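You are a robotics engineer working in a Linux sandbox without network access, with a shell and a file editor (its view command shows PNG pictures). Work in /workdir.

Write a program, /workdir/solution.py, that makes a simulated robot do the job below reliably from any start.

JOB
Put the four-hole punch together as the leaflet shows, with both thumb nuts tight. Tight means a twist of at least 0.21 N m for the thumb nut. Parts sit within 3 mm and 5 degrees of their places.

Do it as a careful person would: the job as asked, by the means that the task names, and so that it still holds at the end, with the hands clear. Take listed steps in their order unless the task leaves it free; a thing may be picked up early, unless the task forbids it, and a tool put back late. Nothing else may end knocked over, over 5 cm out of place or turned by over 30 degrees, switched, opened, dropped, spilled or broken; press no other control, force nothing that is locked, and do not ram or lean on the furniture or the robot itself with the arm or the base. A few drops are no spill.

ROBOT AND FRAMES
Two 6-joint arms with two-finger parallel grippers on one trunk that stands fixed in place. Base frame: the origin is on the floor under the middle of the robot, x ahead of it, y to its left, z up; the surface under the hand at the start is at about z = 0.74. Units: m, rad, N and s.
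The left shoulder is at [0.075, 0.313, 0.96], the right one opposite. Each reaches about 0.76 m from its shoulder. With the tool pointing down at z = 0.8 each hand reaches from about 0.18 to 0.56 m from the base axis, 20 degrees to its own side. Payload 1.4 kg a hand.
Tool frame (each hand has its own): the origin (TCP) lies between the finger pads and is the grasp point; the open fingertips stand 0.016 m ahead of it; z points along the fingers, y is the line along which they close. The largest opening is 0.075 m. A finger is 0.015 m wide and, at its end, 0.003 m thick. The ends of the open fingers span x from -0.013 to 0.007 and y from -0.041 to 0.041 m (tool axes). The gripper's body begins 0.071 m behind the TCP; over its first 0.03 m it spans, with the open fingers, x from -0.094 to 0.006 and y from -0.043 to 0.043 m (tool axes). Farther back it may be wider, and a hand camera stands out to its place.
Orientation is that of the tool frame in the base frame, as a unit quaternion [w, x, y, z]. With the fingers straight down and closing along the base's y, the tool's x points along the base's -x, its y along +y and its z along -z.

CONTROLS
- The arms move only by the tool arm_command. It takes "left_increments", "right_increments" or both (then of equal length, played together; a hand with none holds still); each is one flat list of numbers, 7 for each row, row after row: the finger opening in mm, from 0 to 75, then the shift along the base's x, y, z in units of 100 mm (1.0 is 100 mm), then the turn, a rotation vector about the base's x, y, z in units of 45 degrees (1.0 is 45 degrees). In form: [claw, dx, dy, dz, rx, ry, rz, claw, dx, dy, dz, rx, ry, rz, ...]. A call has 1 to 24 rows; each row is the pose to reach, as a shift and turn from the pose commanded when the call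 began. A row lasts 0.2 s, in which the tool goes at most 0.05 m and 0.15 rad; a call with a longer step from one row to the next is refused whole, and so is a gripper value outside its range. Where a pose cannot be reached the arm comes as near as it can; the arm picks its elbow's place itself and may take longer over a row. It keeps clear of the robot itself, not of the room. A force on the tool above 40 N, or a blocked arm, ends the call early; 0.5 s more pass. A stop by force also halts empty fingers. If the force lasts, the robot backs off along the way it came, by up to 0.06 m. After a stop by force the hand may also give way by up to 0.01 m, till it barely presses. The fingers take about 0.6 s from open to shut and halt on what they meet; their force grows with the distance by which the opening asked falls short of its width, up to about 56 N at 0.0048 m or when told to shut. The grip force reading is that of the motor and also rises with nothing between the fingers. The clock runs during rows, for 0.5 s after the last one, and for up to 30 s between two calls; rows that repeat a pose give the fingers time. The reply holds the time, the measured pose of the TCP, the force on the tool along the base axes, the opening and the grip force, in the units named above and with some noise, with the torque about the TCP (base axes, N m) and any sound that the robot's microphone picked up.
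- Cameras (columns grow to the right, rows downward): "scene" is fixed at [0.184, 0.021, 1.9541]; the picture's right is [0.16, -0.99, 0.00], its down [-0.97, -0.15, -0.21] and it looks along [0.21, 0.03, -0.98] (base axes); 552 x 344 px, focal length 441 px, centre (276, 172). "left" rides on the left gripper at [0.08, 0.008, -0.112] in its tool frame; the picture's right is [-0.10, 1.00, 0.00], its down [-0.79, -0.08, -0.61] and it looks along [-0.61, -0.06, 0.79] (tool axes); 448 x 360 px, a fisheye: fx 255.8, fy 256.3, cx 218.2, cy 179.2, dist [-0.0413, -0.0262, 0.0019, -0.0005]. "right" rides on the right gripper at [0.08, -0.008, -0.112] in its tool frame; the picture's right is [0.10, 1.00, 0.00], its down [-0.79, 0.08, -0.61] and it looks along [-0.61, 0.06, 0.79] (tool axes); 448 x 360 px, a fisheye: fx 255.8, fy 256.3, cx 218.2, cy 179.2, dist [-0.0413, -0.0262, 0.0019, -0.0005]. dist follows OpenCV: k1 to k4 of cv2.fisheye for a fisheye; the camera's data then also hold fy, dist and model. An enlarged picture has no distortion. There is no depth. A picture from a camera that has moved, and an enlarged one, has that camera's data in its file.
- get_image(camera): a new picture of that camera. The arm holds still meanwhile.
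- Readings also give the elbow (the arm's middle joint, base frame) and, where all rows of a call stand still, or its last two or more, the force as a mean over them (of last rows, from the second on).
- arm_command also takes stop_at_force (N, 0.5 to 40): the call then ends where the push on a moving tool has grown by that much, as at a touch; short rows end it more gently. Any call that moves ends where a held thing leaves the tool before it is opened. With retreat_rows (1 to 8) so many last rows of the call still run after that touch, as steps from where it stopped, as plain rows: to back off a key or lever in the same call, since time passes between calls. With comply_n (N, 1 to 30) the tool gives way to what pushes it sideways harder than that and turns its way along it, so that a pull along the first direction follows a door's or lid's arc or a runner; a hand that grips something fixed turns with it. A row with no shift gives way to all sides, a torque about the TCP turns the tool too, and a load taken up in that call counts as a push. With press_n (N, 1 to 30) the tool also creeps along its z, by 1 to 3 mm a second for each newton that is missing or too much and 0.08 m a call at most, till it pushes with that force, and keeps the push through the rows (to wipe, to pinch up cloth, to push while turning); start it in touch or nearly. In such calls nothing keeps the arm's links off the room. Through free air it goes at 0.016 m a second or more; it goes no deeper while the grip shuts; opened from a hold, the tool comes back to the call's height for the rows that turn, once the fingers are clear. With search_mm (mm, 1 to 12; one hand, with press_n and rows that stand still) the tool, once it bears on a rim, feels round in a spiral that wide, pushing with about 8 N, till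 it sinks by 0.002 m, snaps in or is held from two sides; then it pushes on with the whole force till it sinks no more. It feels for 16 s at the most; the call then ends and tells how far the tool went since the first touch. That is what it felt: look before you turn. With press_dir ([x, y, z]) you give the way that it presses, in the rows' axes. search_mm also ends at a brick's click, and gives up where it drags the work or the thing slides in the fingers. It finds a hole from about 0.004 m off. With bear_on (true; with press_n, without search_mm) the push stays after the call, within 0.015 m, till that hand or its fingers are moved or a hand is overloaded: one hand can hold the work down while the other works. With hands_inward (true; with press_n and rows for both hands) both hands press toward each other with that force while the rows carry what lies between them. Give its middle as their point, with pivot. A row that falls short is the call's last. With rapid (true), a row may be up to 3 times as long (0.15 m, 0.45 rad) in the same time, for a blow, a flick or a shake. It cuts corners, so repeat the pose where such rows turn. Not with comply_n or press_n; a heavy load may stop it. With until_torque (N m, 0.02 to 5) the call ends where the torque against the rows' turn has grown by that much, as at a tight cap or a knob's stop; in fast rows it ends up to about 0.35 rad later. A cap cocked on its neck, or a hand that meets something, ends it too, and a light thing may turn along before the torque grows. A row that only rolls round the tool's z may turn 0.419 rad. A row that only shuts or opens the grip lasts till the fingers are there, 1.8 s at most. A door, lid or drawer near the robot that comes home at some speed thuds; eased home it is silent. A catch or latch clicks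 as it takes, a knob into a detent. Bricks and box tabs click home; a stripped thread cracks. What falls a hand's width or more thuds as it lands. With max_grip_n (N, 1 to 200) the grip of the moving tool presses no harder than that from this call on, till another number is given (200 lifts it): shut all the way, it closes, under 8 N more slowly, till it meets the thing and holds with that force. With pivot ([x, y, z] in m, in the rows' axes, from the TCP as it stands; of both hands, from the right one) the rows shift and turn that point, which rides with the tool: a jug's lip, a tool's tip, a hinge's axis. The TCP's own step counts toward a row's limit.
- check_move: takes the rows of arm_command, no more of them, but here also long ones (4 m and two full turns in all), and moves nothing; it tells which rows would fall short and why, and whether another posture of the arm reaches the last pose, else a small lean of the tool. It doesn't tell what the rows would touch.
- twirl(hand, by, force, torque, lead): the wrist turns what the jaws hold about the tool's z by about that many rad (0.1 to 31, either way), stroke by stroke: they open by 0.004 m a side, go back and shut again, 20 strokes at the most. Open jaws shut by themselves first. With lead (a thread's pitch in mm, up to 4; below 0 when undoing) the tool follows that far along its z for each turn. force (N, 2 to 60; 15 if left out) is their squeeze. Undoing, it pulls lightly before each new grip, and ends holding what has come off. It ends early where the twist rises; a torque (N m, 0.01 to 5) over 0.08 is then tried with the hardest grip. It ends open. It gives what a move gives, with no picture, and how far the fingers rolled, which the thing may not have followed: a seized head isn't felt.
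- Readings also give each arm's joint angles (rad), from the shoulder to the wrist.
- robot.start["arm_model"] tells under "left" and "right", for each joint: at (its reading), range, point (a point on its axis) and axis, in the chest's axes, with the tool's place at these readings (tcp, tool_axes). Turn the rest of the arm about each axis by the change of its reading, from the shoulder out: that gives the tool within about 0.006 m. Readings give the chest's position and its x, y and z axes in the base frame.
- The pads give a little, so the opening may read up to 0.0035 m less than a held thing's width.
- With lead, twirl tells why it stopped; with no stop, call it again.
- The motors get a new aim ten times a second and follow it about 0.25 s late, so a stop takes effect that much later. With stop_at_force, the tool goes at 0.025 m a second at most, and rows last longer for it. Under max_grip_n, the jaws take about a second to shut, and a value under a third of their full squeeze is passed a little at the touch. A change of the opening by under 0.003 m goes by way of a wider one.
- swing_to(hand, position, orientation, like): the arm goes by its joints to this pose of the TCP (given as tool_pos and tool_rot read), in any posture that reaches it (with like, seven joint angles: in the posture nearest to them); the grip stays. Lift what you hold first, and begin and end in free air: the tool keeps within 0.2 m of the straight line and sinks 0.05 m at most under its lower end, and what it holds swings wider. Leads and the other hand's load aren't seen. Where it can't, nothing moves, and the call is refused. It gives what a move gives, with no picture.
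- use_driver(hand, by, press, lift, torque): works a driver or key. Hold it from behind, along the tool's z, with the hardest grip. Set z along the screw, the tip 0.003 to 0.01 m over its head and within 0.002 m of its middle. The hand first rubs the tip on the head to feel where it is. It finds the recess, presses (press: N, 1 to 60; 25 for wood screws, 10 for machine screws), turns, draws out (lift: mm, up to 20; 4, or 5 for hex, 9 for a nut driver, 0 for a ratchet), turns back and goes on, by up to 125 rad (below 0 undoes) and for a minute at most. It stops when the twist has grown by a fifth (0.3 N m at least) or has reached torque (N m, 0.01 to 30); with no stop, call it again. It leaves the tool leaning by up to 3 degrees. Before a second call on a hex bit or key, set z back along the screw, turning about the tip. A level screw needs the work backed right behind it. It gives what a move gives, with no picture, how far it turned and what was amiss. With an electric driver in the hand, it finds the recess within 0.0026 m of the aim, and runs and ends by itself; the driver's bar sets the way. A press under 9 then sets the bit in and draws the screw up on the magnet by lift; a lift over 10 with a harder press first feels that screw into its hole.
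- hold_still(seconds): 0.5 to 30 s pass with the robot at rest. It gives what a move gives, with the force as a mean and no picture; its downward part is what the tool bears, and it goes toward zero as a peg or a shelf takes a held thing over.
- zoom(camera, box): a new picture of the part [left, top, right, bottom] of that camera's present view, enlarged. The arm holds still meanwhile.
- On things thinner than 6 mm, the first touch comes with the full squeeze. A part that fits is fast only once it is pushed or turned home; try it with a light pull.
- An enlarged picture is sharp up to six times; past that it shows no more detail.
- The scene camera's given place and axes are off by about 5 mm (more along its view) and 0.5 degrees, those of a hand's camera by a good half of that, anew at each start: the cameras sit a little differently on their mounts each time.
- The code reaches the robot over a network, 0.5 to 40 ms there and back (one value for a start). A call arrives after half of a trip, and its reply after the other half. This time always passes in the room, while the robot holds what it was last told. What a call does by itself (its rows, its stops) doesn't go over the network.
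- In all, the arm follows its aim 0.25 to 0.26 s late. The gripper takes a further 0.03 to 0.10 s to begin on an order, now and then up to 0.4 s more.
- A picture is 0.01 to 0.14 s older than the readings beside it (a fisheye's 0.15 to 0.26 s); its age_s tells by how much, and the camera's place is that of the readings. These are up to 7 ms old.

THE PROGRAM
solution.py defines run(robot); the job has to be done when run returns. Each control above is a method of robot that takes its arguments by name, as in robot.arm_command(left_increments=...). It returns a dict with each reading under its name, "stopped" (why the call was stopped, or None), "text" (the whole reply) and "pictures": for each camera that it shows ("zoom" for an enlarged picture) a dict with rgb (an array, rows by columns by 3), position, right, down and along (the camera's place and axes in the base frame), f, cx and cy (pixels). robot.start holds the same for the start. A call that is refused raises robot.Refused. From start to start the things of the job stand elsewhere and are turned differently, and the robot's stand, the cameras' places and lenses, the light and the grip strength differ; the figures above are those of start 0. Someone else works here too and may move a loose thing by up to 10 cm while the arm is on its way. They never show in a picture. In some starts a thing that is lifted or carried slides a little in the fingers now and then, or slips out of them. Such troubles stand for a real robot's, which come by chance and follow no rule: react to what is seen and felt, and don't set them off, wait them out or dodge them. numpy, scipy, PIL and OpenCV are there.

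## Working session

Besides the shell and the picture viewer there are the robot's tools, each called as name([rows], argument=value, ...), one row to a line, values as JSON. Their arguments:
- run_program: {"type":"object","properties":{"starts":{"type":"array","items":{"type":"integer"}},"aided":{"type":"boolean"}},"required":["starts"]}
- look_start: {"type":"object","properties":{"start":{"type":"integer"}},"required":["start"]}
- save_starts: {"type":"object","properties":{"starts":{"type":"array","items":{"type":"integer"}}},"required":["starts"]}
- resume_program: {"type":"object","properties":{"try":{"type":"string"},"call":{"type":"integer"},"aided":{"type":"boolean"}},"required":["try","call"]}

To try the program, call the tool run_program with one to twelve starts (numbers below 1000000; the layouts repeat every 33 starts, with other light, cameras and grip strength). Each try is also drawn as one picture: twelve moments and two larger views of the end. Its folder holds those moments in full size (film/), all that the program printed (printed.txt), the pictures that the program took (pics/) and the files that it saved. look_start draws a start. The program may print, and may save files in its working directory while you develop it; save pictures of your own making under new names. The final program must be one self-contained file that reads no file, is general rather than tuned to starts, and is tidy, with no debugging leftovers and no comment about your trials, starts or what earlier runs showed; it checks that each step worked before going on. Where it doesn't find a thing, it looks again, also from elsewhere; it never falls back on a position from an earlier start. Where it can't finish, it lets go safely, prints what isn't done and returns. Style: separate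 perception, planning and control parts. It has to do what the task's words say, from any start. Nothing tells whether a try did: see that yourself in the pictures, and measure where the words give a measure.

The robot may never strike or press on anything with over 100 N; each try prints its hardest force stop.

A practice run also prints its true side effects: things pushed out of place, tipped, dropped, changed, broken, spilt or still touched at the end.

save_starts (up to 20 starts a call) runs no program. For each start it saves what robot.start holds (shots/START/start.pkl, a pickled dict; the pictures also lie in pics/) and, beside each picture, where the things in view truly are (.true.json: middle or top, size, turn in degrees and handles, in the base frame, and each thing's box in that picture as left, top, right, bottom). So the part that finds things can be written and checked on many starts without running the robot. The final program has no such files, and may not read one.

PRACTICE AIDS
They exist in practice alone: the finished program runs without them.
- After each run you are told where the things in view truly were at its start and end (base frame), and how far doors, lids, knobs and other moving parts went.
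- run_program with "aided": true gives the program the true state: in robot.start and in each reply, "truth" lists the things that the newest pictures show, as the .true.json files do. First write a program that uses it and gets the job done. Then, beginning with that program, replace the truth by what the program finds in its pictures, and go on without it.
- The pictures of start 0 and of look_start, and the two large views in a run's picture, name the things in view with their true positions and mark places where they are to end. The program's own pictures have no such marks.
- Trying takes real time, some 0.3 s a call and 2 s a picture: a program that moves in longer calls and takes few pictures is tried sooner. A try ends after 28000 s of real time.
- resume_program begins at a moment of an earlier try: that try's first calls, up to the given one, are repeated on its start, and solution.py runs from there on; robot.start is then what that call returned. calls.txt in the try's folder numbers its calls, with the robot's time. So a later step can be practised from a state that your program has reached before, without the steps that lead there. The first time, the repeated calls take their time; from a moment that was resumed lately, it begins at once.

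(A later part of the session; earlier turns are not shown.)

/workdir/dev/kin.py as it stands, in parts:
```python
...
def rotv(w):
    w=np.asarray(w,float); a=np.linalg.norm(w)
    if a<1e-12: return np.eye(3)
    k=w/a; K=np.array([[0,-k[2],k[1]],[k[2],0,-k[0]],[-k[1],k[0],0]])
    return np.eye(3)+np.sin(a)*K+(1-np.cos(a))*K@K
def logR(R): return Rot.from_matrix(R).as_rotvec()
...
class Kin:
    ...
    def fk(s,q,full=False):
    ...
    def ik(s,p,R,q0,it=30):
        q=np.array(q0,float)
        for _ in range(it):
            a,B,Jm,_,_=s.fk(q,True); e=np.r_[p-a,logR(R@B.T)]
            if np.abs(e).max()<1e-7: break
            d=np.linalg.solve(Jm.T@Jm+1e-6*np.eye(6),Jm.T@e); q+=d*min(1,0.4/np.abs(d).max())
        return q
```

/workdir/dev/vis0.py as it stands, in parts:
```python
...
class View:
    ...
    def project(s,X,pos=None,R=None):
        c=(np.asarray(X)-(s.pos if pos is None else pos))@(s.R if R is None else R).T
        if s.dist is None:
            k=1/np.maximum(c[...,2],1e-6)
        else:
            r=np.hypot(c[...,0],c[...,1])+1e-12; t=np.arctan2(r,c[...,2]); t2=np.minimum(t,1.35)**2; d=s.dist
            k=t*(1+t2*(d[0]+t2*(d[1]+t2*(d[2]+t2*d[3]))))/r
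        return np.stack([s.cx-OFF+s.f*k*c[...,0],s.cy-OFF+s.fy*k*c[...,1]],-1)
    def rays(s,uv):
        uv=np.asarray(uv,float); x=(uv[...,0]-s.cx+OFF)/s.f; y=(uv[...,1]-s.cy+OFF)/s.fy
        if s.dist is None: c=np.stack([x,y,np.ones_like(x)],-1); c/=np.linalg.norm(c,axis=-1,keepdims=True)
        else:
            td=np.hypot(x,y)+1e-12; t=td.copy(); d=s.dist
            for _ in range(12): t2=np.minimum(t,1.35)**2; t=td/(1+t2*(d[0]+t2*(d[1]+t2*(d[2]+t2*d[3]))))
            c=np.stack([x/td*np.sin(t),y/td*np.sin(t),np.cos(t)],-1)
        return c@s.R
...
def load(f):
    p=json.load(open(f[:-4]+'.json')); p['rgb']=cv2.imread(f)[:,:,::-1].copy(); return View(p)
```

View /tmp/a.png

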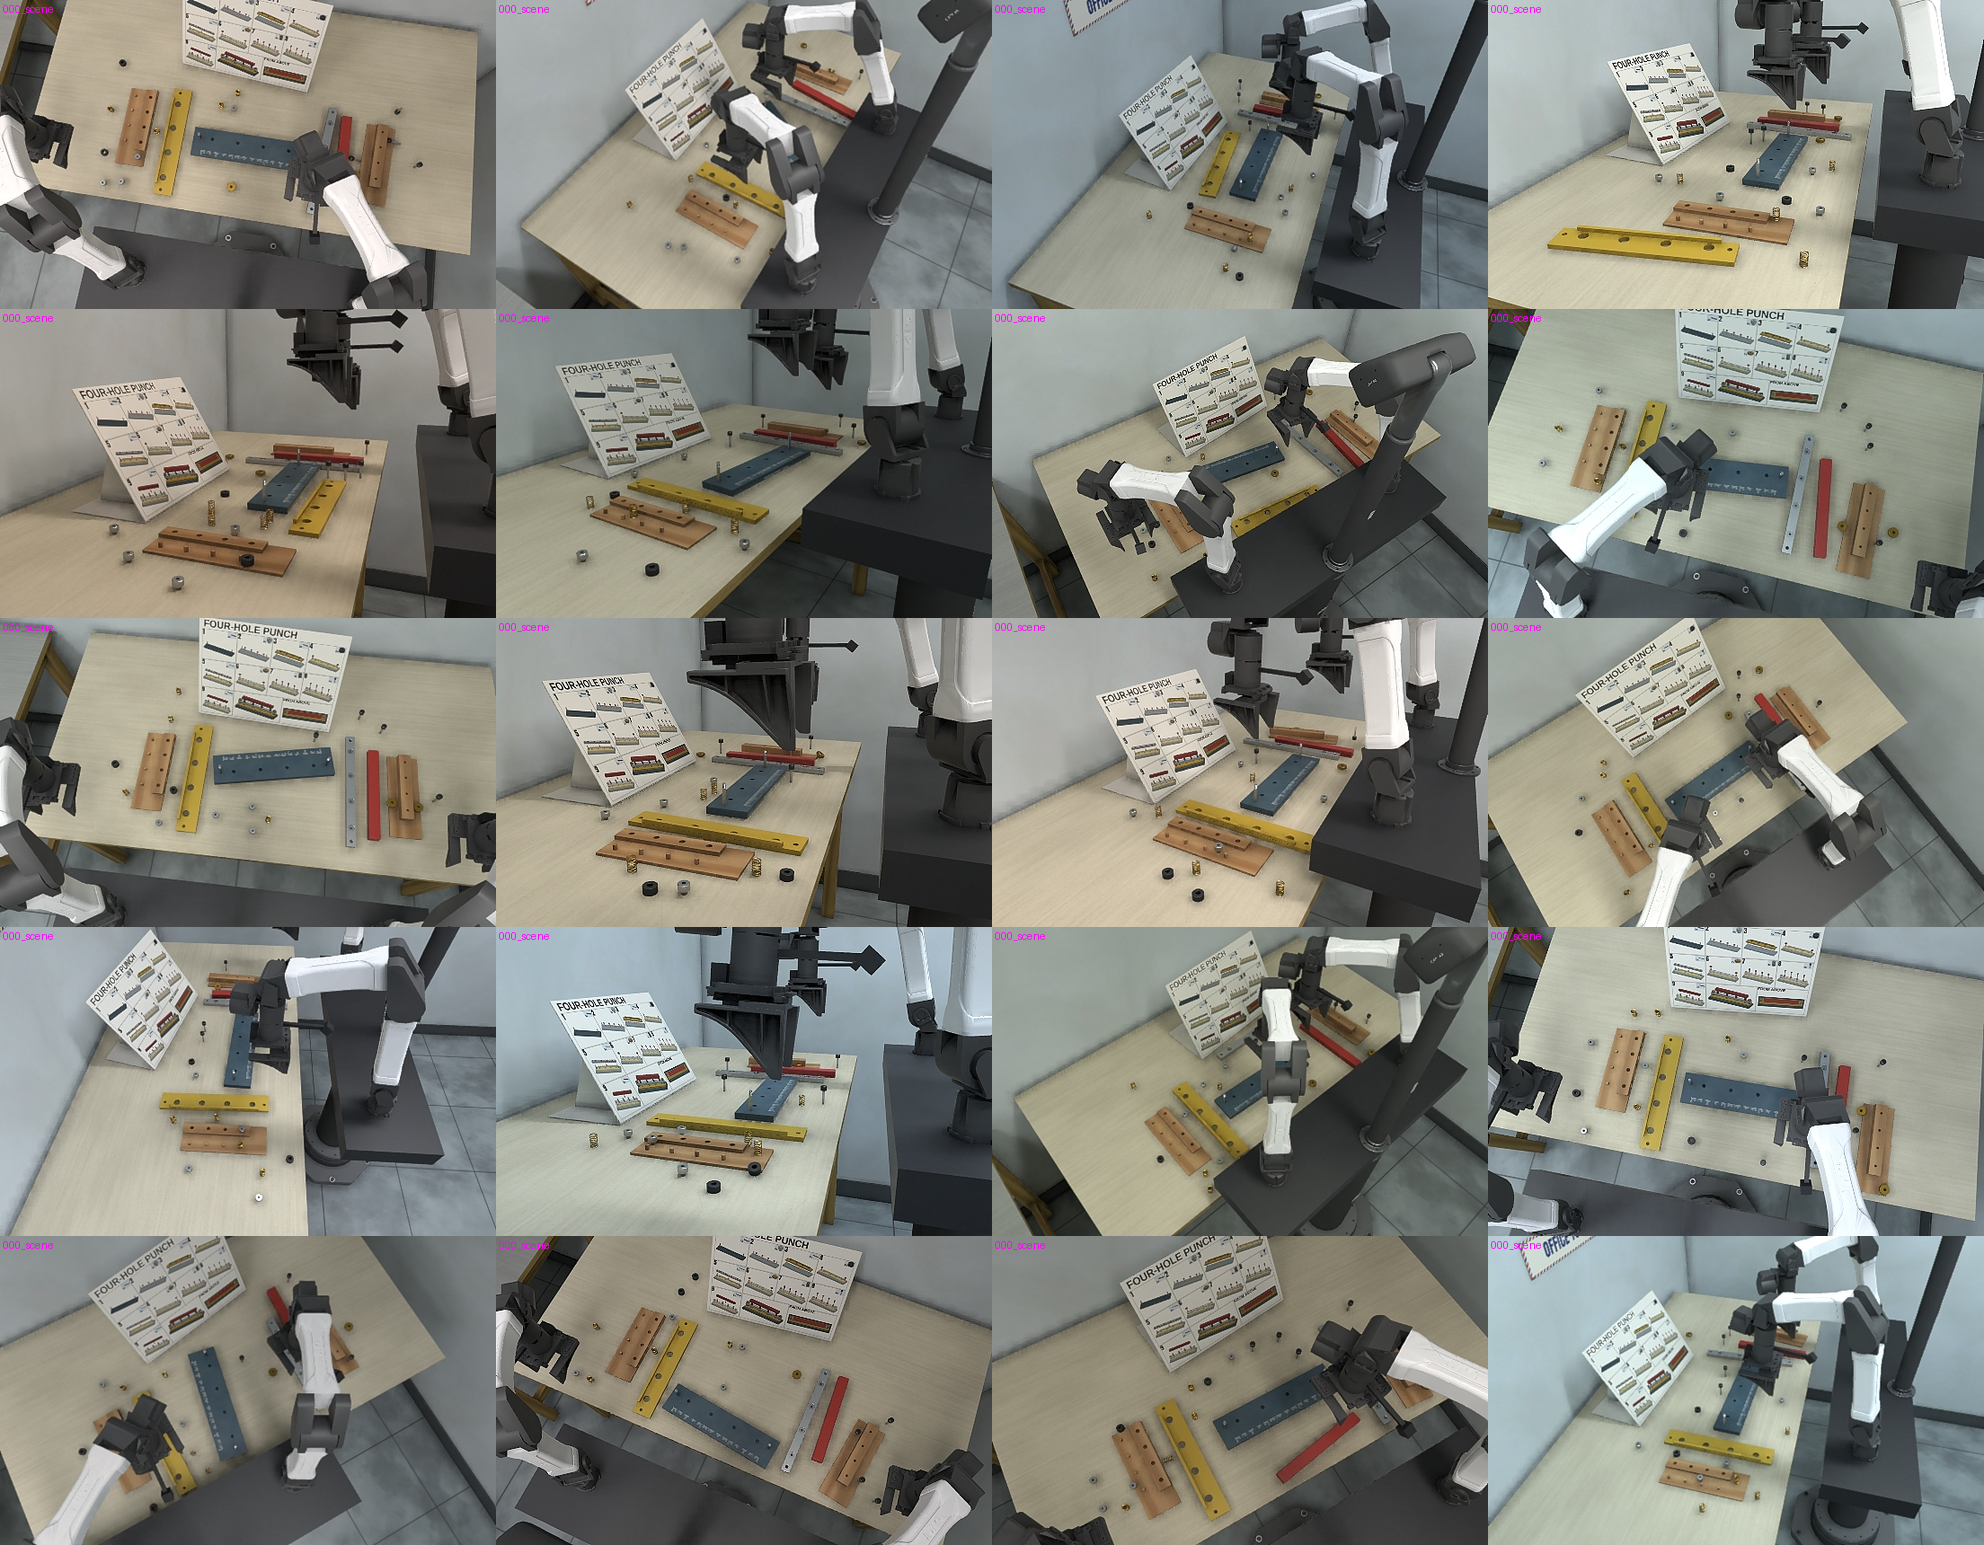

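```bash
cd /workdir; cat > solution.py <<'E'
import numpy as np, json, time,sys,pickle
sys.path.insert(0,'/workdir/dev')
from kin import *
from vis0 import *
np.set_printoptions(precision=1,suppress=True,linewidth=200)
DOWN=np.diag([-1.,1,-1])
def R2q(R): q=Rot.from_matrix(R).as_quat(); return [q[3],q[0],q[1],q[2]]
def ori(yaw,pitch,roll=0): return rotv([0,0,yaw])@rotv([0,-pitch,0])@rotv([roll,0,0])@DOWN
def run(robot):
    rng=np.random.default_rng(0); LOG={}
    K={h:Kin(robot.start['arm_model'][h]) for h in('left','right')}
    def park(h): sg=1 if h=='left' else -1; robot.swing_to(hand=h,position=[0.2,0.55*sg,1.0],orientation=R2q(ori(0.9*sg,0)))
    def go(h,p,R):
        q=K[h].ik(np.array(p),R,K[h].at,60); return robot.swing_to(hand=h,position=list(map(float,p)),orientation=R2q(R),like=list(np.insert(q,2,0))),q
    park('left');park('right')
    # fingers
    for h in('left','right'):
        go(h,[0.3,0.55*(1 if h=='left' else -1),0.92],ori(0.6*(1 if h=='left' else -1),0))
        for w in(75,50,30,12,0):
            r=robot.arm_command(**{h+'_increments':[w,0,0,0,0,0,0]*3})
            LOG['f',h,w]=(r,[robot.zoom(camera=h,box=b)['pictures']['zoom'] for b in([112,100,336,324],)],robot.get_image(camera=h)['pictures'][h])
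        robot.arm_command(**{h+'_increments':[75,0,0,0,0,0,0]}); park(h)
    # gripper seen from the scene camera
    v=View(robot.start['pictures']['scene'])
    for j,(yaw,w) in enumerate(((0,75),(0,0),(-1.57,75),(-1.57,0))):
        r,_=go('left',[0.42,0.36,0.92],ori(yaw,0)); r=robot.arm_command(left_increments=[w,0,0,0,0,0,0]*3); u,t=v.project([.42,.36,.99]); u=np.clip(u,110,440); t=np.clip(t,70,270)
        LOG['g',j]=(r,robot.zoom(camera='scene',box=[u-110,t-70,u+110,t+70])['pictures']['zoom'])
    robot.arm_command(left_increments=[75,0,0,0,0,0,0]); park('left')
    seen={}
    for t in robot.start['truth']:
        n=t['name'].split()[-1]; c=np.array(t['centre']); h='left' if c[1]>0 else 'right'; d=c[:2]-[.06,.3 if c[1]>0 else -.3]; r=np.linalg.norm(d)
        if n in('base','bed') or r>0.5 or r<0.22 or seen.get(n,0)>=2: continue
        seen[n]=seen.get(n,0)+1; R=ori(np.arctan2(d[1],d[0]),max(0,(r-.4)*4)); go(h,c+[0,0,.15],R); rr,_=go(h,c+[0,0,.055],R)
        w=View(robot.get_image(camera=h)['pictures'][h]); u,y=w.project(c); LOG['p',n,seen[n]]=(t,rr,robot.zoom(camera=h,box=[u-45,y-45,u+45,y+45])['pictures']['zoom']); go(h,c+[0,0,.15],R)
    park('right'); h='left'; k=K[h]
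    for p,R in(([.36,.2,.88],ori(-.3,0)),([.55,.1,.88],ori(-.4,.6))):
        _,q=go(h,p,R); p=np.array(p); cp=p.copy(); cR=R.copy()
        for mode,amp,n in(('none',0,0),('d',.012,6),('d',.02,8),('slow',.015,8),('none',0,0)):
            E=[]
            for i in range(7):
                tp=p+rng.uniform(-.006,.006,3); qt=k.ik(tp,R,q); rows=[]
                seq=[0,0] if not n else [amp*(-1)**j*(1-j/n) for j in range(n+1) for _ in range(2 if mode=='slow' else 1)]
                for a in seq:
                    x,B=k.fk(qt+a*np.array([.6,.6,-.8,1,1,1])); rows+=[75,*((x-cp)*10),*(logR(B@cR.T)/(np.pi/4))]
                r=robot.arm_command(left_increments=rows); cp=tp
                E.append(np.r_[(np.array(r[h+'_tool_pos'])-tp),np.array(r[h+'_joint angles'])[J]-qt]*1e3)
            print(mode,amp,'mean',np.mean(E,0),'sd',np.std(E,0))
    pickle.dump((robot.start,LOG),open('log.pkl','wb'))
E
```

```text
(no output)
```

run_program(starts=[10], aided=true)

```text
start 10: the program ran to its end; ended at 208 s after 160 calls; force stops 0; side effects: none; picture: runs/011_start10/film.png
truly, at the start (base frame, m): punch base middle [0.365, 0.05, 0.773], turned -90.0 degrees; punch die middle [0.235, 0.1, 0.748], turned 72.0 degrees; return spring middle [0.368, 0.481, 0.753], turned -153.0 degrees; punch pin middle [0.498, -0.038, 0.764], turned 47.0 degrees; punch die middle [0.621, 0.384, 0.748], turned 5.0 degrees; return spring middle [0.205, 0.456, 0.753], turned -150.0 degrees; punch pin middle [0.579, -0.323, 0.764], turned 40.0 degrees; punch die middle [0.361, 0.411, 0.754], turned -99.0 degrees; return spring middle [0.567, 0.355, 0.753], turned 8.0 degrees; punch pin middle [0.228, -0.414, 0.764], turned 93.0 degrees; punch die middle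 [0.529, 0.008, 0.748], turned 106.0 degrees; return spring middle [0.45, 0.082, 0.753], turned -93.0 degrees; punch pin middle [0.275, -0.404, 0.764], turned 18.0 degrees; spacer collar middle [0.411, 0.514, 0.746], turned 176.0 degrees; spacer collar middle [0.328, 0.533, 0.746], turned 31.0 degrees; paper bed middle [0.368, 0.295, 0.749], turned 0.0 degrees
truly, at the end (base frame, m): punch base middle [0.365, 0.05, 0.773], turned -90.0 degrees; punch die middle [0.235, 0.1, 0.748], turned 72.0 degrees; return spring middle [0.368, 0.481, 0.753], turned -153.0 degrees; punch pin middle [0.498, -0.038, 0.764], turned 47.0 degrees; punch die middle [0.621, 0.384, 0.748], turned 5.0 degrees; return spring middle [0.205, 0.456, 0.753], turned -150.0 degrees; punch pin middle [0.579, -0.323, 0.764], turned 40.0 degrees; punch die middle [0.361, 0.411, 0.754], turned -99.0 degrees; return spring middle [0.567, 0.355, 0.753], turned 8.0 degrees; punch pin middle [0.228, -0.414, 0.764], turned 93.0 degrees; punch die middle [0.529, 0.008, 0.748], turned 106.0 degrees; return spring middle [0.45, 0.082, 0.753], turned -93.0 degrees; punch pin middle [0.275, -0.404, 0.764], turned 18.0 degrees; spacer collar middle [0.411, 0.514, 0.746], turned 176.0 degrees; spacer collar middle [0.328, 0.533, 0.746], turned 31.0 degrees; paper bed middle [0.368, 0.295, 0.749], turned 0.0 degrees
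none 0 mean [-0.3 -1.6  1.2  3.1  0.9 -6.   6.9 -3.8  0.9] sd [1.1 1.2 1.6 3.2 6.4 3.8 5.3 0.  3.7]
d 0.012 mean [-0.1 -0.5 -0.8  1.5  2.5  0.1 -0.  -0.4 -0.3] sd [0.5 0.7 0.9 1.1 3.1 2.9 2.4 1.4 1.8]
d 0.02 mean [ 0.1 -0.1 -0.6  0.3  2.4 -0.3 -0.4 -0.1 -0.3] sd [0.7 0.3 0.4 0.7 2.3 3.8 2.1 1.3 2.7]
slow 0.015 mean [-0.   0.2 -0.7 -0.5  1.5  0.8 -1.7  0.6  0. ] sd [0.4 0.2 0.4 1.1 2.  3.3 2.7 1.8 3.4]
none 0 mean [ 1.1  0.8 -0.1 -2.6  4.4 -5.1  3.3  2.2 -2.1] sd [0.6 1.2 1.5 2.9 6.4 4.7 5.  0.  3.3]
none 0 mean [-0.8  0.3 -1.5  0.8  2.7  0.   2.6  3.   2.4] sd [1.2 0.7 4.1 1.8 9.5 4.3 6.8 1.7 2.4]
d 0.012 mean [-0.6  0.3 -1.2  0.9  1.8  1.3  0.4  2.2 -0.1] sd [0.7 0.4 2.  0.8 5.  5.7 4.6 2.1 1.3]
d 0.02 mean [ 0.2 -0.1  0.5  0.  -0.3 -2.   1.1  0.2  0. ] sd [0.9 0.5 0.8 1.3 1.8 4.1 1.9 1.1 1.6]
slow 0.015 mean [-0.3 -0.1 -0.9  0.4  0.8  1.8 -1.4  1.2  0.8] sd [0.3 0.8 0.8 0.9 1.7 2.7 2.2 0.9 2.1]
none 0 mean [-0.6  0.3 -0.9 -0.6 -1.3  5.7 -3.7 -2.  -0.2] sd [1.6 1.  3.7 1.8 4.9 6.1 5.1 2.8 2. ]
```

```bash
cd /workdir; python3 - <<'E'
import pickle,cv2,numpy as np
st,L=pickle.load(open('runs/011_start10/log.pkl','rb'))
def row(ims,h=448): return np.hstack([cv2.resize(i,(int(i.shape[1]*h/i.shape[0]),h)) for i in ims])
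f=[L['f','left',w][1][0]['rgb'] for w in(75,30,12,0)]
p=[v[2]['rgb'] for k,v in L.items() if k[0]=='p']; print([k for k in L if k[0]=='p'],f[0].shape)
while len(p)<8: p.append(0*p[0])
cv2.imwrite('/tmp/a.png',np.vstack([row(f),row(p[:4]),row(p[4:])])[:,:,::-1])
g=[cv2.resize(L['g',j][1]['rgb'],None,fx=1.5,fy=1.5) for j in range(4)]
cv2.imwrite('/tmp/b.png',np.vstack([np.hstack(g[:2]),np.hstack(g[2:])])[:,:,::-1])
z=L['f','left',0][1][0]; print({k:v for k,v in z.items() if k!='rgb'}); print(L['f','left',0][0]['text'])
E
```

```text
[('p', 'die', 1), ('p', 'spring', 1), ('p', 'die', 2), ('p', 'spring', 2), ('p', 'pin', 1), ('p', 'collar', 1), ('p', 'collar', 2)] (448, 448, 3)
{'position': array([0.2301, 0.5107, 1.0326]), 'right': array([-0.4802,  0.8772, -0.0023]), 'down': array([0.6949, 0.382 , 0.6093]), 'along': array([ 0.5354,  0.291 , -0.7929]), 'f': 402.7, 'cx': 209.6, 'cy': 148.4, 'age_s': 0.227}
time: 11.1
left_tool_pos: [0.2998, 0.5499, 0.9202]
left_tool_rot: [-0.002, -0.294, 0.956, -0.001]
left_wrist_force: [-0.7, 0.2, 0.0]
left_mean force: [-0.42, -0.87, -0.14]
left_moment: [-0.02, 0.02, 0.02]
left_gripper_width: 0.0
left_gripper_force: 44.2
left_joint angles: [-0.782, 0.475, 0.0, 1.475, 1.197, 1.571, -0.185]
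left_elbow: [0.1597, 0.3977, 1.195]
right_tool_pos: [0.201, -0.5528, 0.9982]
right_tool_rot: [-0.001, 0.435, 0.9, -0.002]
right_wrist_force: [0.4, -1.4, 0.2]
right_mean force: [0.78, -0.61, -0.11]
right_moment: [-0.07, 0.04, 0.0]
right_gripper_width: 0.0752
right_gripper_force: 0.1
right_joint angles: [-1.04, 0.236, 0.0, 1.489, 1.417, 1.574, -0.14]
right_elbow: [0.1018, -0.3691, 1.2145]
left joints allow a turn about the tool's z of: [1.92, -2.269]
chest position: [0.0002, 0.0001, 0.96]
chest axes: [[1.0, 0.0, 0.0], [0.0, 1.0, 0.0], [0.0, 0.0, 1.0]]
```

View /tmp/a.png

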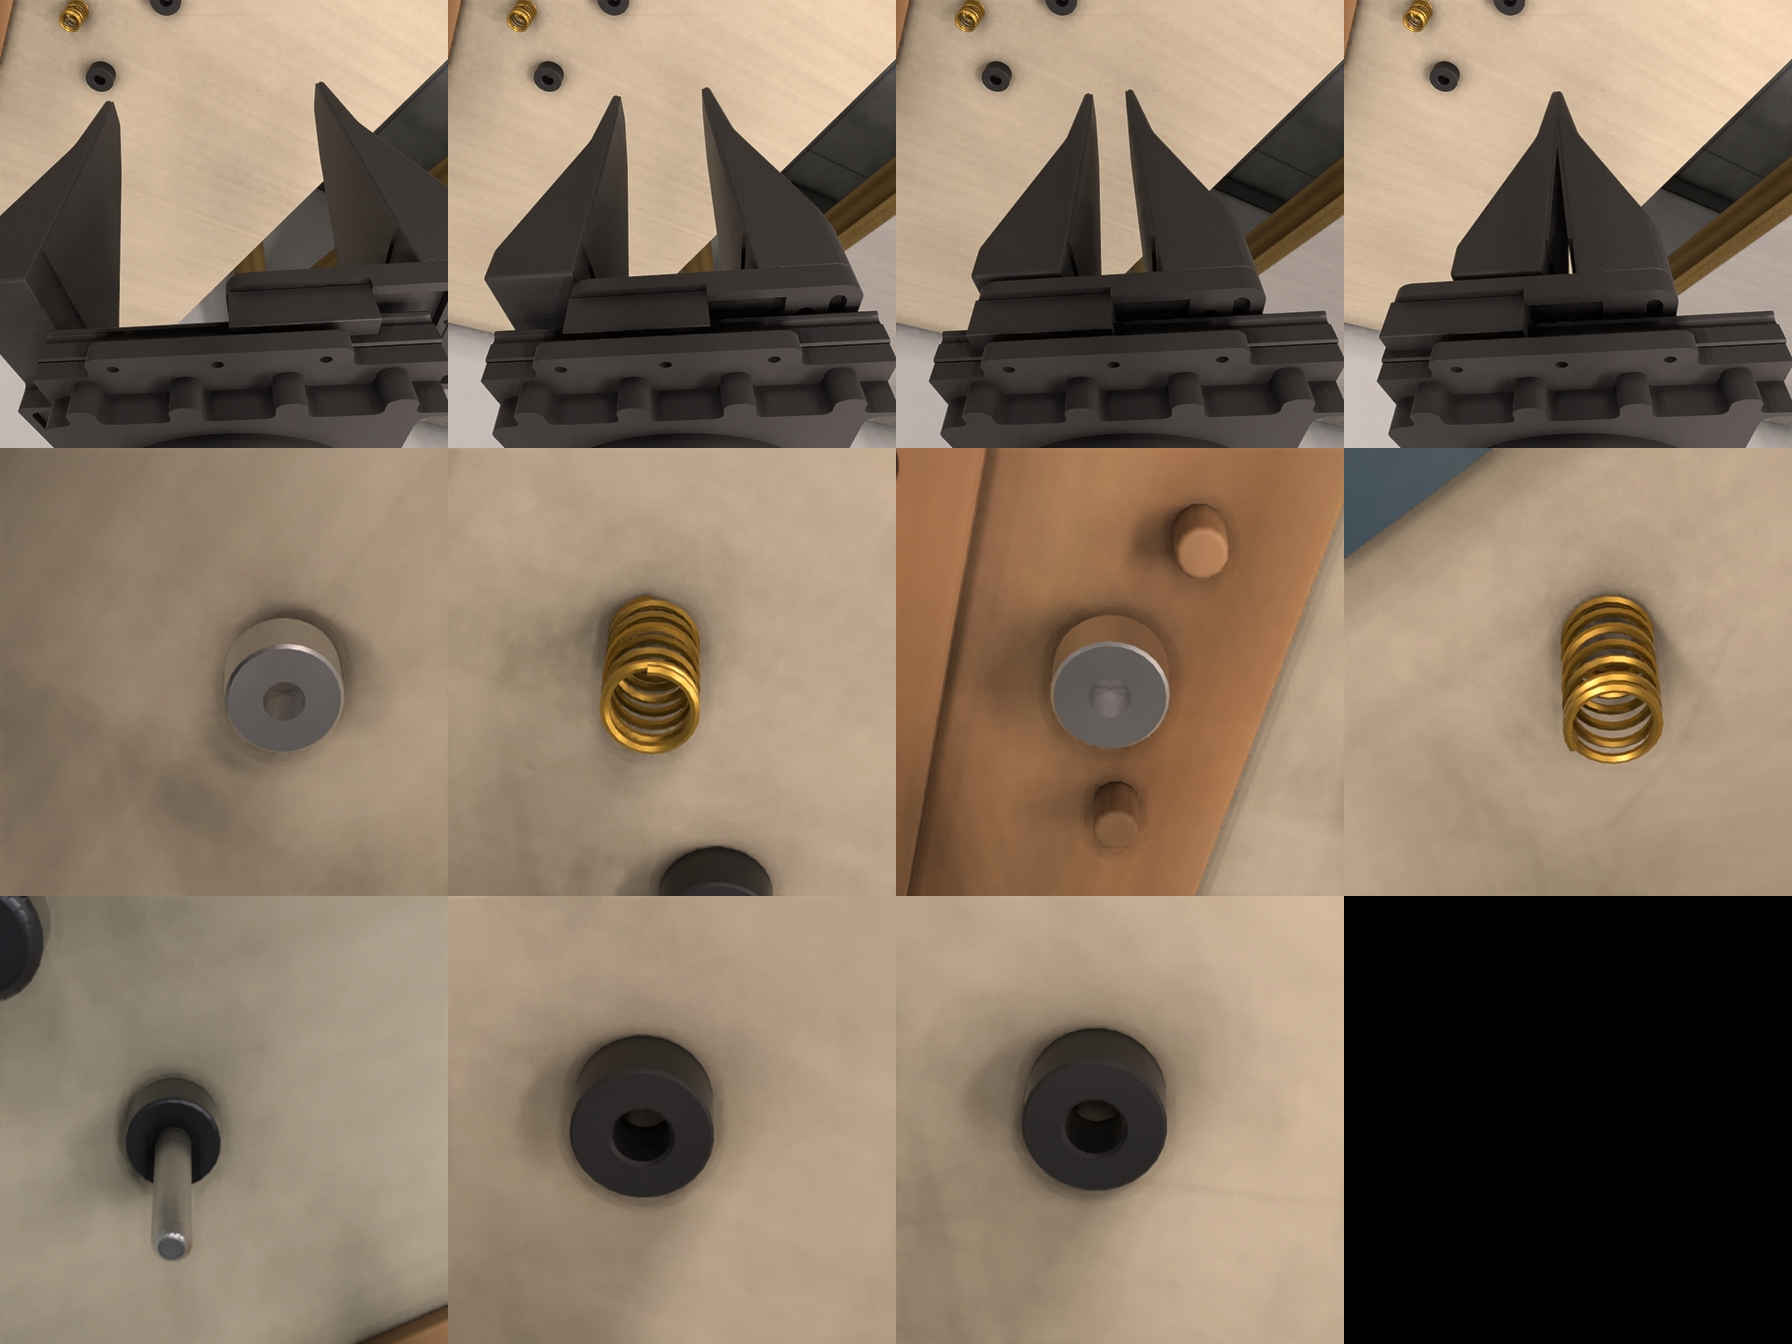

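View /tmp/b.png

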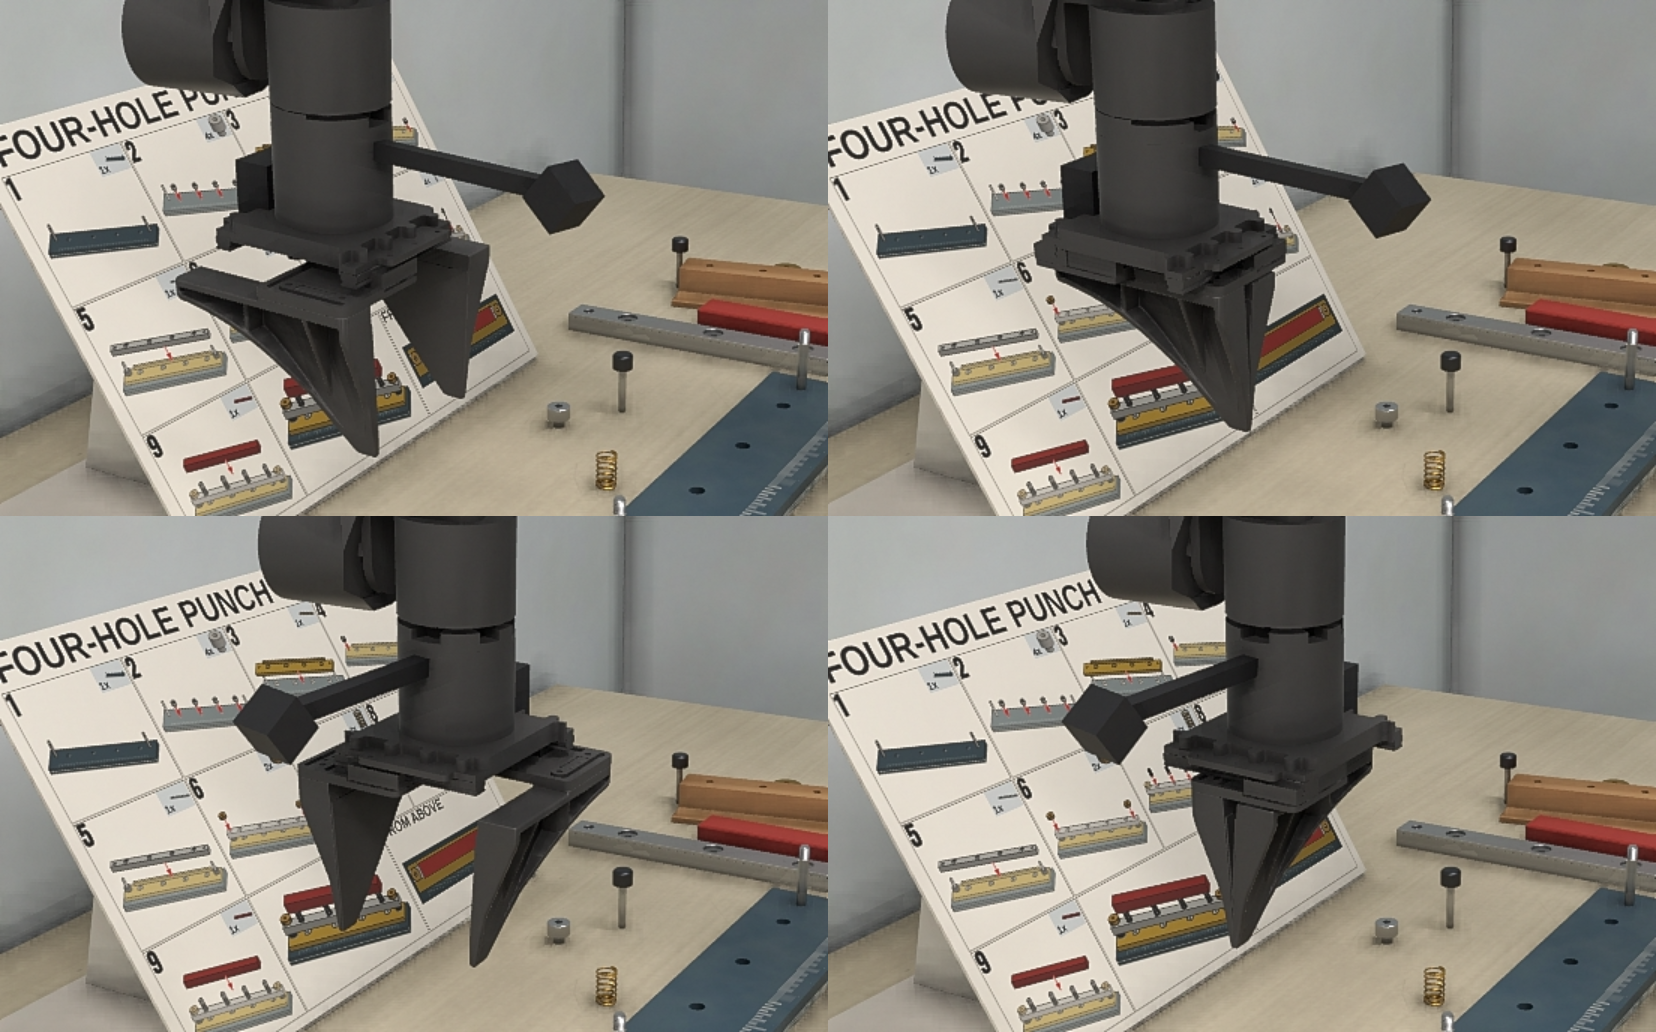

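```bash
cd /workdir; cat > solution.py <<'E'
import numpy as np, json, time,sys,pickle
sys.path.insert(0,'/workdir/dev')
from kin import *
from vis0 import *
np.set_printoptions(precision=1,suppress=True,linewidth=200)
DOWN=np.diag([-1.,1,-1])
def R2q(R): q=Rot.from_matrix(R).as_quat(); return [q[3],q[0],q[1],q[2]]
def ori(yaw,pitch,roll=0): return rotv([0,0,yaw])@rotv([0,-pitch,0])@rotv([roll,0,0])@DOWN
def run(robot):
    rng=np.random.default_rng(0); LOG=[]
    K={h:Kin(robot.start['arm_model'][h]) for h in('left','right')}
    def park(h): sg=1 if h=='left' else -1; robot.swing_to(hand=h,position=[0.2,0.55*sg,1.0],orientation=R2q(ori(0.9*sg,0)))
    def go(h,p,R):
        q=K[h].ik(np.array(p),R,K[h].at,60); return robot.swing_to(hand=h,position=list(map(float,p)),orientation=R2q(R),like=list(np.insert(q,2,0)))
    park('left');park('right')
    for h,sg,name,D,zc in(('left',1,'spacer collar',.022,.006),('right',-1,'punch pin',.016,.043)):
        S=np.array([.06,.3*sg]); k=K[h]
        T=[t for t in robot.start['truth'] if t['name']==name and t['tilt']==0]; t=min(T,key=lambda t:abs(np.linalg.norm(t['centre'][:2]-S)-.33)); c=np.r_[t['centre'][:2],t['foot_top_z'][0]+zc]
        d=c[:2]-S; R=ori(np.arctan2(d[1],d[0]),max(0,(np.linalg.norm(d)-.38)*4)); go(h,c+[0,0,.15],R); x=c
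        for up in(.07,.04,.025):
            r=go(h,x+[0,0,up],R); w=View(robot.get_image(camera=h)['pictures'][h]); u,y=w.project(x); v=View(robot.zoom(camera=h,box=[u-50,y-50,u+50,y+50])['pictures']['zoom'])
            g=v.rgb.astype(float).mean(2); n,lab,st,ce=cv2.connectedComponentsWithStats(cv2.morphologyEx((g<np.percentile(g,70)*.5).astype(np.uint8),cv2.MORPH_OPEN,np.ones((35,35),np.uint8)))
            i=min([i for i in range(1,n) if st[i,1]+st[i,3]<446],key=lambda i:np.linalg.norm(ce[i]-224)); ray=v.rays(st[i,:2]+st[i,2:4]/2-.5); x=v.pos+ray/(ray@v.R[2])*v.f*D/st[i,2]; print(h,(x-c)*1e3)
        cp=np.array(r[h+'_tool_pos']); dz=x+R@[0.002,0,-.011]-cp
        robot.arm_command(**{h+'_increments':[e for j in range(1,7) for e in [45,*(dz*10*j/6),0,0,0]]})
        r=robot.arm_command(**{h+'_increments':[0,0,0,0,0,0,0]}); print(r[h+'_gripper_width'],r[h+'_gripper_force'])
        robot.arm_command(**{h+'_increments':[e for j in range(1,7) for e in [0,0,0,.25*j,0,0,0]]})
        def log(tag,r):
            r2=robot.get_image(camera=h); T=[t for t in r2['truth'] if t['name']==name and t['centre'][2]>.8]
            if T: LOG.append((h,tag,r,T[0],r2['pictures'][h]))
        n=0
        while n<60:
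            pitch=rng.uniform(-.3,.9); az=rng.uniform(-.9,.7)*sg; rad=rng.uniform(.25,.42)+pitch*.24; p=np.r_[S+rad*np.array([np.cos(az),np.sin(az)]),rng.uniform(.88,.95)]
            if p[0]>.56 and abs(p[1])<.33: continue
            R=ori(az+rng.uniform(-1.6,1.6)*(n%2),pitch); q=k.ik(p,R,k.at,60); a,B=k.fk(q)
            if np.linalg.norm(a-p)>1e-4 or (q<k.rng[:,0]+0.15).any() or (q>k.rng[:,1]-0.15).any() or q[2]<1.15: continue
            try: r=go(h,p,R)
            except robot.Refused as e: continue
            n+=1; log('rand',robot.hold_still(seconds=.5))
        az=.35*sg; d=np.array([np.cos(az),np.sin(az),0]); p=np.r_[S,.86]+d*.55; go(h,np.r_[S,.93]+d*.45,ori(az,.9)); go(h,p,ori(az,.9))
        for i in range(14):
            r=robot.arm_command(**{h+'_increments':[e for j in (1,2,2,2) for e in [0,*(d*0.05*j),0,0,0]]}); log('line',r)
            if r['stopped']: print(i,r['stopped']); break
        robot.swing_to(hand=h,position=[0.2,0.55*sg,1.0],orientation=R2q(ori(0.9*sg,0)))
    pickle.dump((robot.start,LOG),open('log.pkl','wb'))
E
```

```text
(no output)
```

run_program(starts=[15,9,14], aided=true)

```text
start 15: the program ran to its end; ended at 330 s after 450 calls; force stops 1, the hardest at 40 N; side effects: hp pin0 on the floor; hp collar1 is still touched; picture: runs/012_start15/film.png
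truly, at the start (base frame, m): punch base middle [0.469, -0.061, 0.773], turned -89.0 degrees; punch die middle [0.287, 0.368, 0.748], turned -116.0 degrees; return spring middle [0.636, 0.019, 0.753], turned 118.0 degrees; punch pin middle [0.429, -0.385, 0.764], turned -114.0 degrees; punch die middle [0.595, -0.037, 0.748], turned 0.0 degrees; return spring middle [0.382, 0.237, 0.753], turned 177.0 degrees; punch pin middle [0.293, -0.146, 0.764], turned 112.0 degrees; punch die middle [0.547, 0.422, 0.748], turned 113.0 degrees; return spring middle [0.679, 0.247, 0.753], turned 131.0 degrees; punch pin middle [0.612, -0.213, 0.764], turned -174.0 degrees; punch die middle [0.507, 0.244, 0.748], turned -1.0 degrees; return spring middle [0.664, 0.318, 0.753], turned -142.0 degrees; punch pin middle [0.642, -0.44, 0.764], turned 44.0 degrees; spacer collar middle [0.389, 0.424, 0.746], turned 101.0 degrees; spacer collar middle [0.317, 0.063, 0.746], turned -177.0 degrees; paper bed middle [0.444, 0.179, 0.749], turned 1.0 degrees
truly, at the end (base frame, m): punch base middle [0.469, -0.061, 0.773], turned -89.0 degrees; punch die middle [0.287, 0.368, 0.748], turned -116.0 degrees; return spring middle [0.636, 0.019, 0.753], turned 118.0 degrees; punch pin middle [-0.216, 0.499, 0.006], turned 36.0 degrees; punch die middle [0.595, -0.037, 0.748], turned 0.0 degrees; return spring middle [0.382, 0.237, 0.753], turned 177.0 degrees; punch pin middle [0.293, -0.146, 0.764], turned 112.0 degrees; punch die middle [0.547, 0.422, 0.748], turned 113.0 degrees; return spring middle [0.679, 0.247, 0.753], turned 131.0 degrees; punch pin middle [0.612, -0.213, 0.764], turned -174.0 degrees; punch die middle [0.507, 0.244, 0.748], turned -1.0 degrees; return spring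 middle [0.664, 0.318, 0.753], turned -142.0 degrees; punch pin middle [0.642, -0.44, 0.764], turned 44.0 degrees; spacer collar middle [0.389, 0.424, 0.746], turned 101.0 degrees; spacer collar middle [0.204, 0.517, 0.991], turned -89.0 degrees; paper bed middle [0.444, 0.179, 0.749], turned 1.0 degrees
left [ -4.3 -26.6   1.7]
left [ -9.3 -27.8   1.7]
left [-11.9 -25.6   0.6]
0.0203 57.1
13 stopped in row 4 (left hand): the force on the tool passed its limit at 40 N (the readings are from after the stop); the commanded pose is now the measured one
right [ 20.8  -4.4 -37.1]
right [ 6.5 -3.6 -5.8]
right [ 7.6 -4.2 -5.1]
0.0148 57.2

start 9: the program ran to its end; ended at 336 s after 450 calls; force stops 0; side effects: hp collar1 is still touched; picture: runs/012_start9/film.png
truly, at the start (base frame, m): punch base middle [0.465, -0.05, 0.773], turned -90.0 degrees; punch die middle [0.574, -0.068, 0.748], turned -13.0 degrees; return spring middle [0.546, -0.003, 0.753], turned -138.0 degrees; punch pin middle [0.683, -0.395, 0.764], turned -168.0 degrees; punch die middle [0.42, 0.416, 0.748], turned -51.0 degrees; return spring middle [0.553, 0.045, 0.753], turned -133.0 degrees; punch pin middle [0.392, -0.153, 0.764], turned 79.0 degrees; punch die middle [0.613, 0.122, 0.748], turned 113.0 degrees; return spring middle [0.523, 0.386, 0.753], turned 119.0 degrees; punch pin middle [0.412, -0.565, 0.764], turned -118.0 degrees; punch die middle [0.69, 0.221, 0.748], turned -143.0 degrees; return spring middle [0.339, 0.332, 0.753], turned 173.0 degrees; punch pin middle [0.446, -0.386, 0.77], turned 173.0 degrees; spacer collar middle [0.466, 0.429, 0.746], turned 75.0 degrees; spacer collar middle [0.293, 0.328, 0.746], turned -51.0 degrees; paper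 bed middle [0.457, 0.213, 0.749], turned -3.0 degrees
truly, at the end (base frame, m): punch base middle [0.465, -0.05, 0.773], turned -90.0 degrees; punch die middle [0.574, -0.068, 0.748], turned -13.0 degrees; return spring middle [0.546, -0.003, 0.753], turned -138.0 degrees; punch pin middle [0.683, -0.395, 0.764], turned -168.0 degrees; punch die middle [0.42, 0.416, 0.748], turned -51.0 degrees; return spring middle [0.553, 0.045, 0.753], turned -133.0 degrees; punch pin middle [0.392, -0.153, 0.764], turned 79.0 degrees; punch die middle [0.613, 0.122, 0.748], turned 113.0 degrees; return spring middle [0.523, 0.386, 0.753], turned 119.0 degrees; punch pin middle [0.412, -0.565, 0.764], turned -118.0 degrees; punch die middle [0.69, 0.221, 0.748], turned -143.0 degrees; return spring middle [0.339, 0.332, 0.753], turned 173.0 degrees; punch pin middle [0.446, -0.386, 0.77], turned 173.0 degrees; spacer collar middle [0.466, 0.429, 0.746], turned 75.0 degrees; spacer collar middle [0.205, 0.535, 0.986], turned -9.0 degrees; paper bed middle [0.457, 0.213, 0.749], turned -3.0 degrees
left [ 6.4  6.9 -5.3]
left [ 1.4  7.  -1.8]
left [ 0.6  6.7 -0.6]
0.0209 54.0
right [ 17.7  15.9 -38. ]
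right [  3.4  11.4 -13.2]
right [-33.4 -16.3  68.2]
0.0 38.7

start 14: the program ran to its end; ended at 326 s after 450 calls; force stops 0; side effects: hp pin3 is still touched; hp collar1 is still touched; picture: runs/012_start14/film.png
truly, at the start (base frame, m): punch base middle [0.371, 0.055, 0.773], turned -92.0 degrees; punch die middle [0.234, 0.359, 0.748], turned -70.0 degrees; return spring middle [0.454, 0.183, 0.753], turned 2.0 degrees; punch pin middle [0.445, -0.395, 0.77], turned -11.0 degrees; punch die middle [0.512, 0.11, 0.748], turned -169.0 degrees; return spring middle [0.18, 0.438, 0.753], turned -101.0 degrees; punch pin middle [0.511, -0.259, 0.764], turned 116.0 degrees; punch die middle [0.499, 0.22, 0.748], turned -163.0 degrees; return spring middle [0.652, 0.41, 0.753], turned 145.0 degrees; punch pin middle [0.51, -0.034, 0.764], turned 90.0 degrees; punch die middle [0.441, 0.342, 0.748], turned -122.0 degrees; return spring middle [0.23, 0.418, 0.753], turned -71.0 degrees; punch pin middle [0.323, -0.448, 0.764], turned -78.0 degrees; spacer collar middle [0.258, 0.116, 0.746], turned 17.0 degrees; spacer collar middle [0.362, 0.494, 0.746], turned -66.0 degrees; paper bed middle [0.38, 0.288, 0.749], turned 0.0 degrees
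truly, at the end (base frame, m): punch base middle [0.371, 0.055, 0.773], turned -92.0 degrees; punch die middle [0.234, 0.359, 0.748], turned -70.0 degrees; punch pin middle [0.445, -0.395, 0.77], turned -11.0 degrees; return spring middle [0.18, 0.438, 0.753], turned -101.0 degrees; punch pin middle [0.511, -0.259, 0.764], turned 116.0 degrees; punch die middle [0.499, 0.22, 0.748], turned -163.0 degrees; return spring middle [0.652, 0.41, 0.753], turned 145.0 degrees; punch pin middle [0.51, -0.034, 0.764], turned 90.0 degrees; return spring middle [0.23, 0.418, 0.753], turned -71.0 degrees; punch pin middle [0.201, -0.55, 0.986], turned -98.0 degrees; spacer collar middle [0.258, 0.116, 0.746], turned 17.0 degrees; spacer collar middle [0.202, 0.549, 0.984], turned -59.0 degrees; paper bed middle [0.38, 0.288, 0.749], turned 0.0 degrees; guide bar middle [0.563, -0.069, 0.748], turned -89.0 degrees; press bar middle [0.34, -0.252, 0.751], turned 2.0 degrees; thumb nut middle [0.256, -0.075, 0.746], turned -153.0 degrees
left [-2.7  8.6 -1.7]
left [-3.9  6.6 -2. ]
left [-3.3  5.  -2.7]
0.0204 57.9
right [ 11.1 -12.2 -16.7]
right [  4.1 -10.5  -8.5]
right [ 2.5 -8.8 -4.6]
0.0145 58.2
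```

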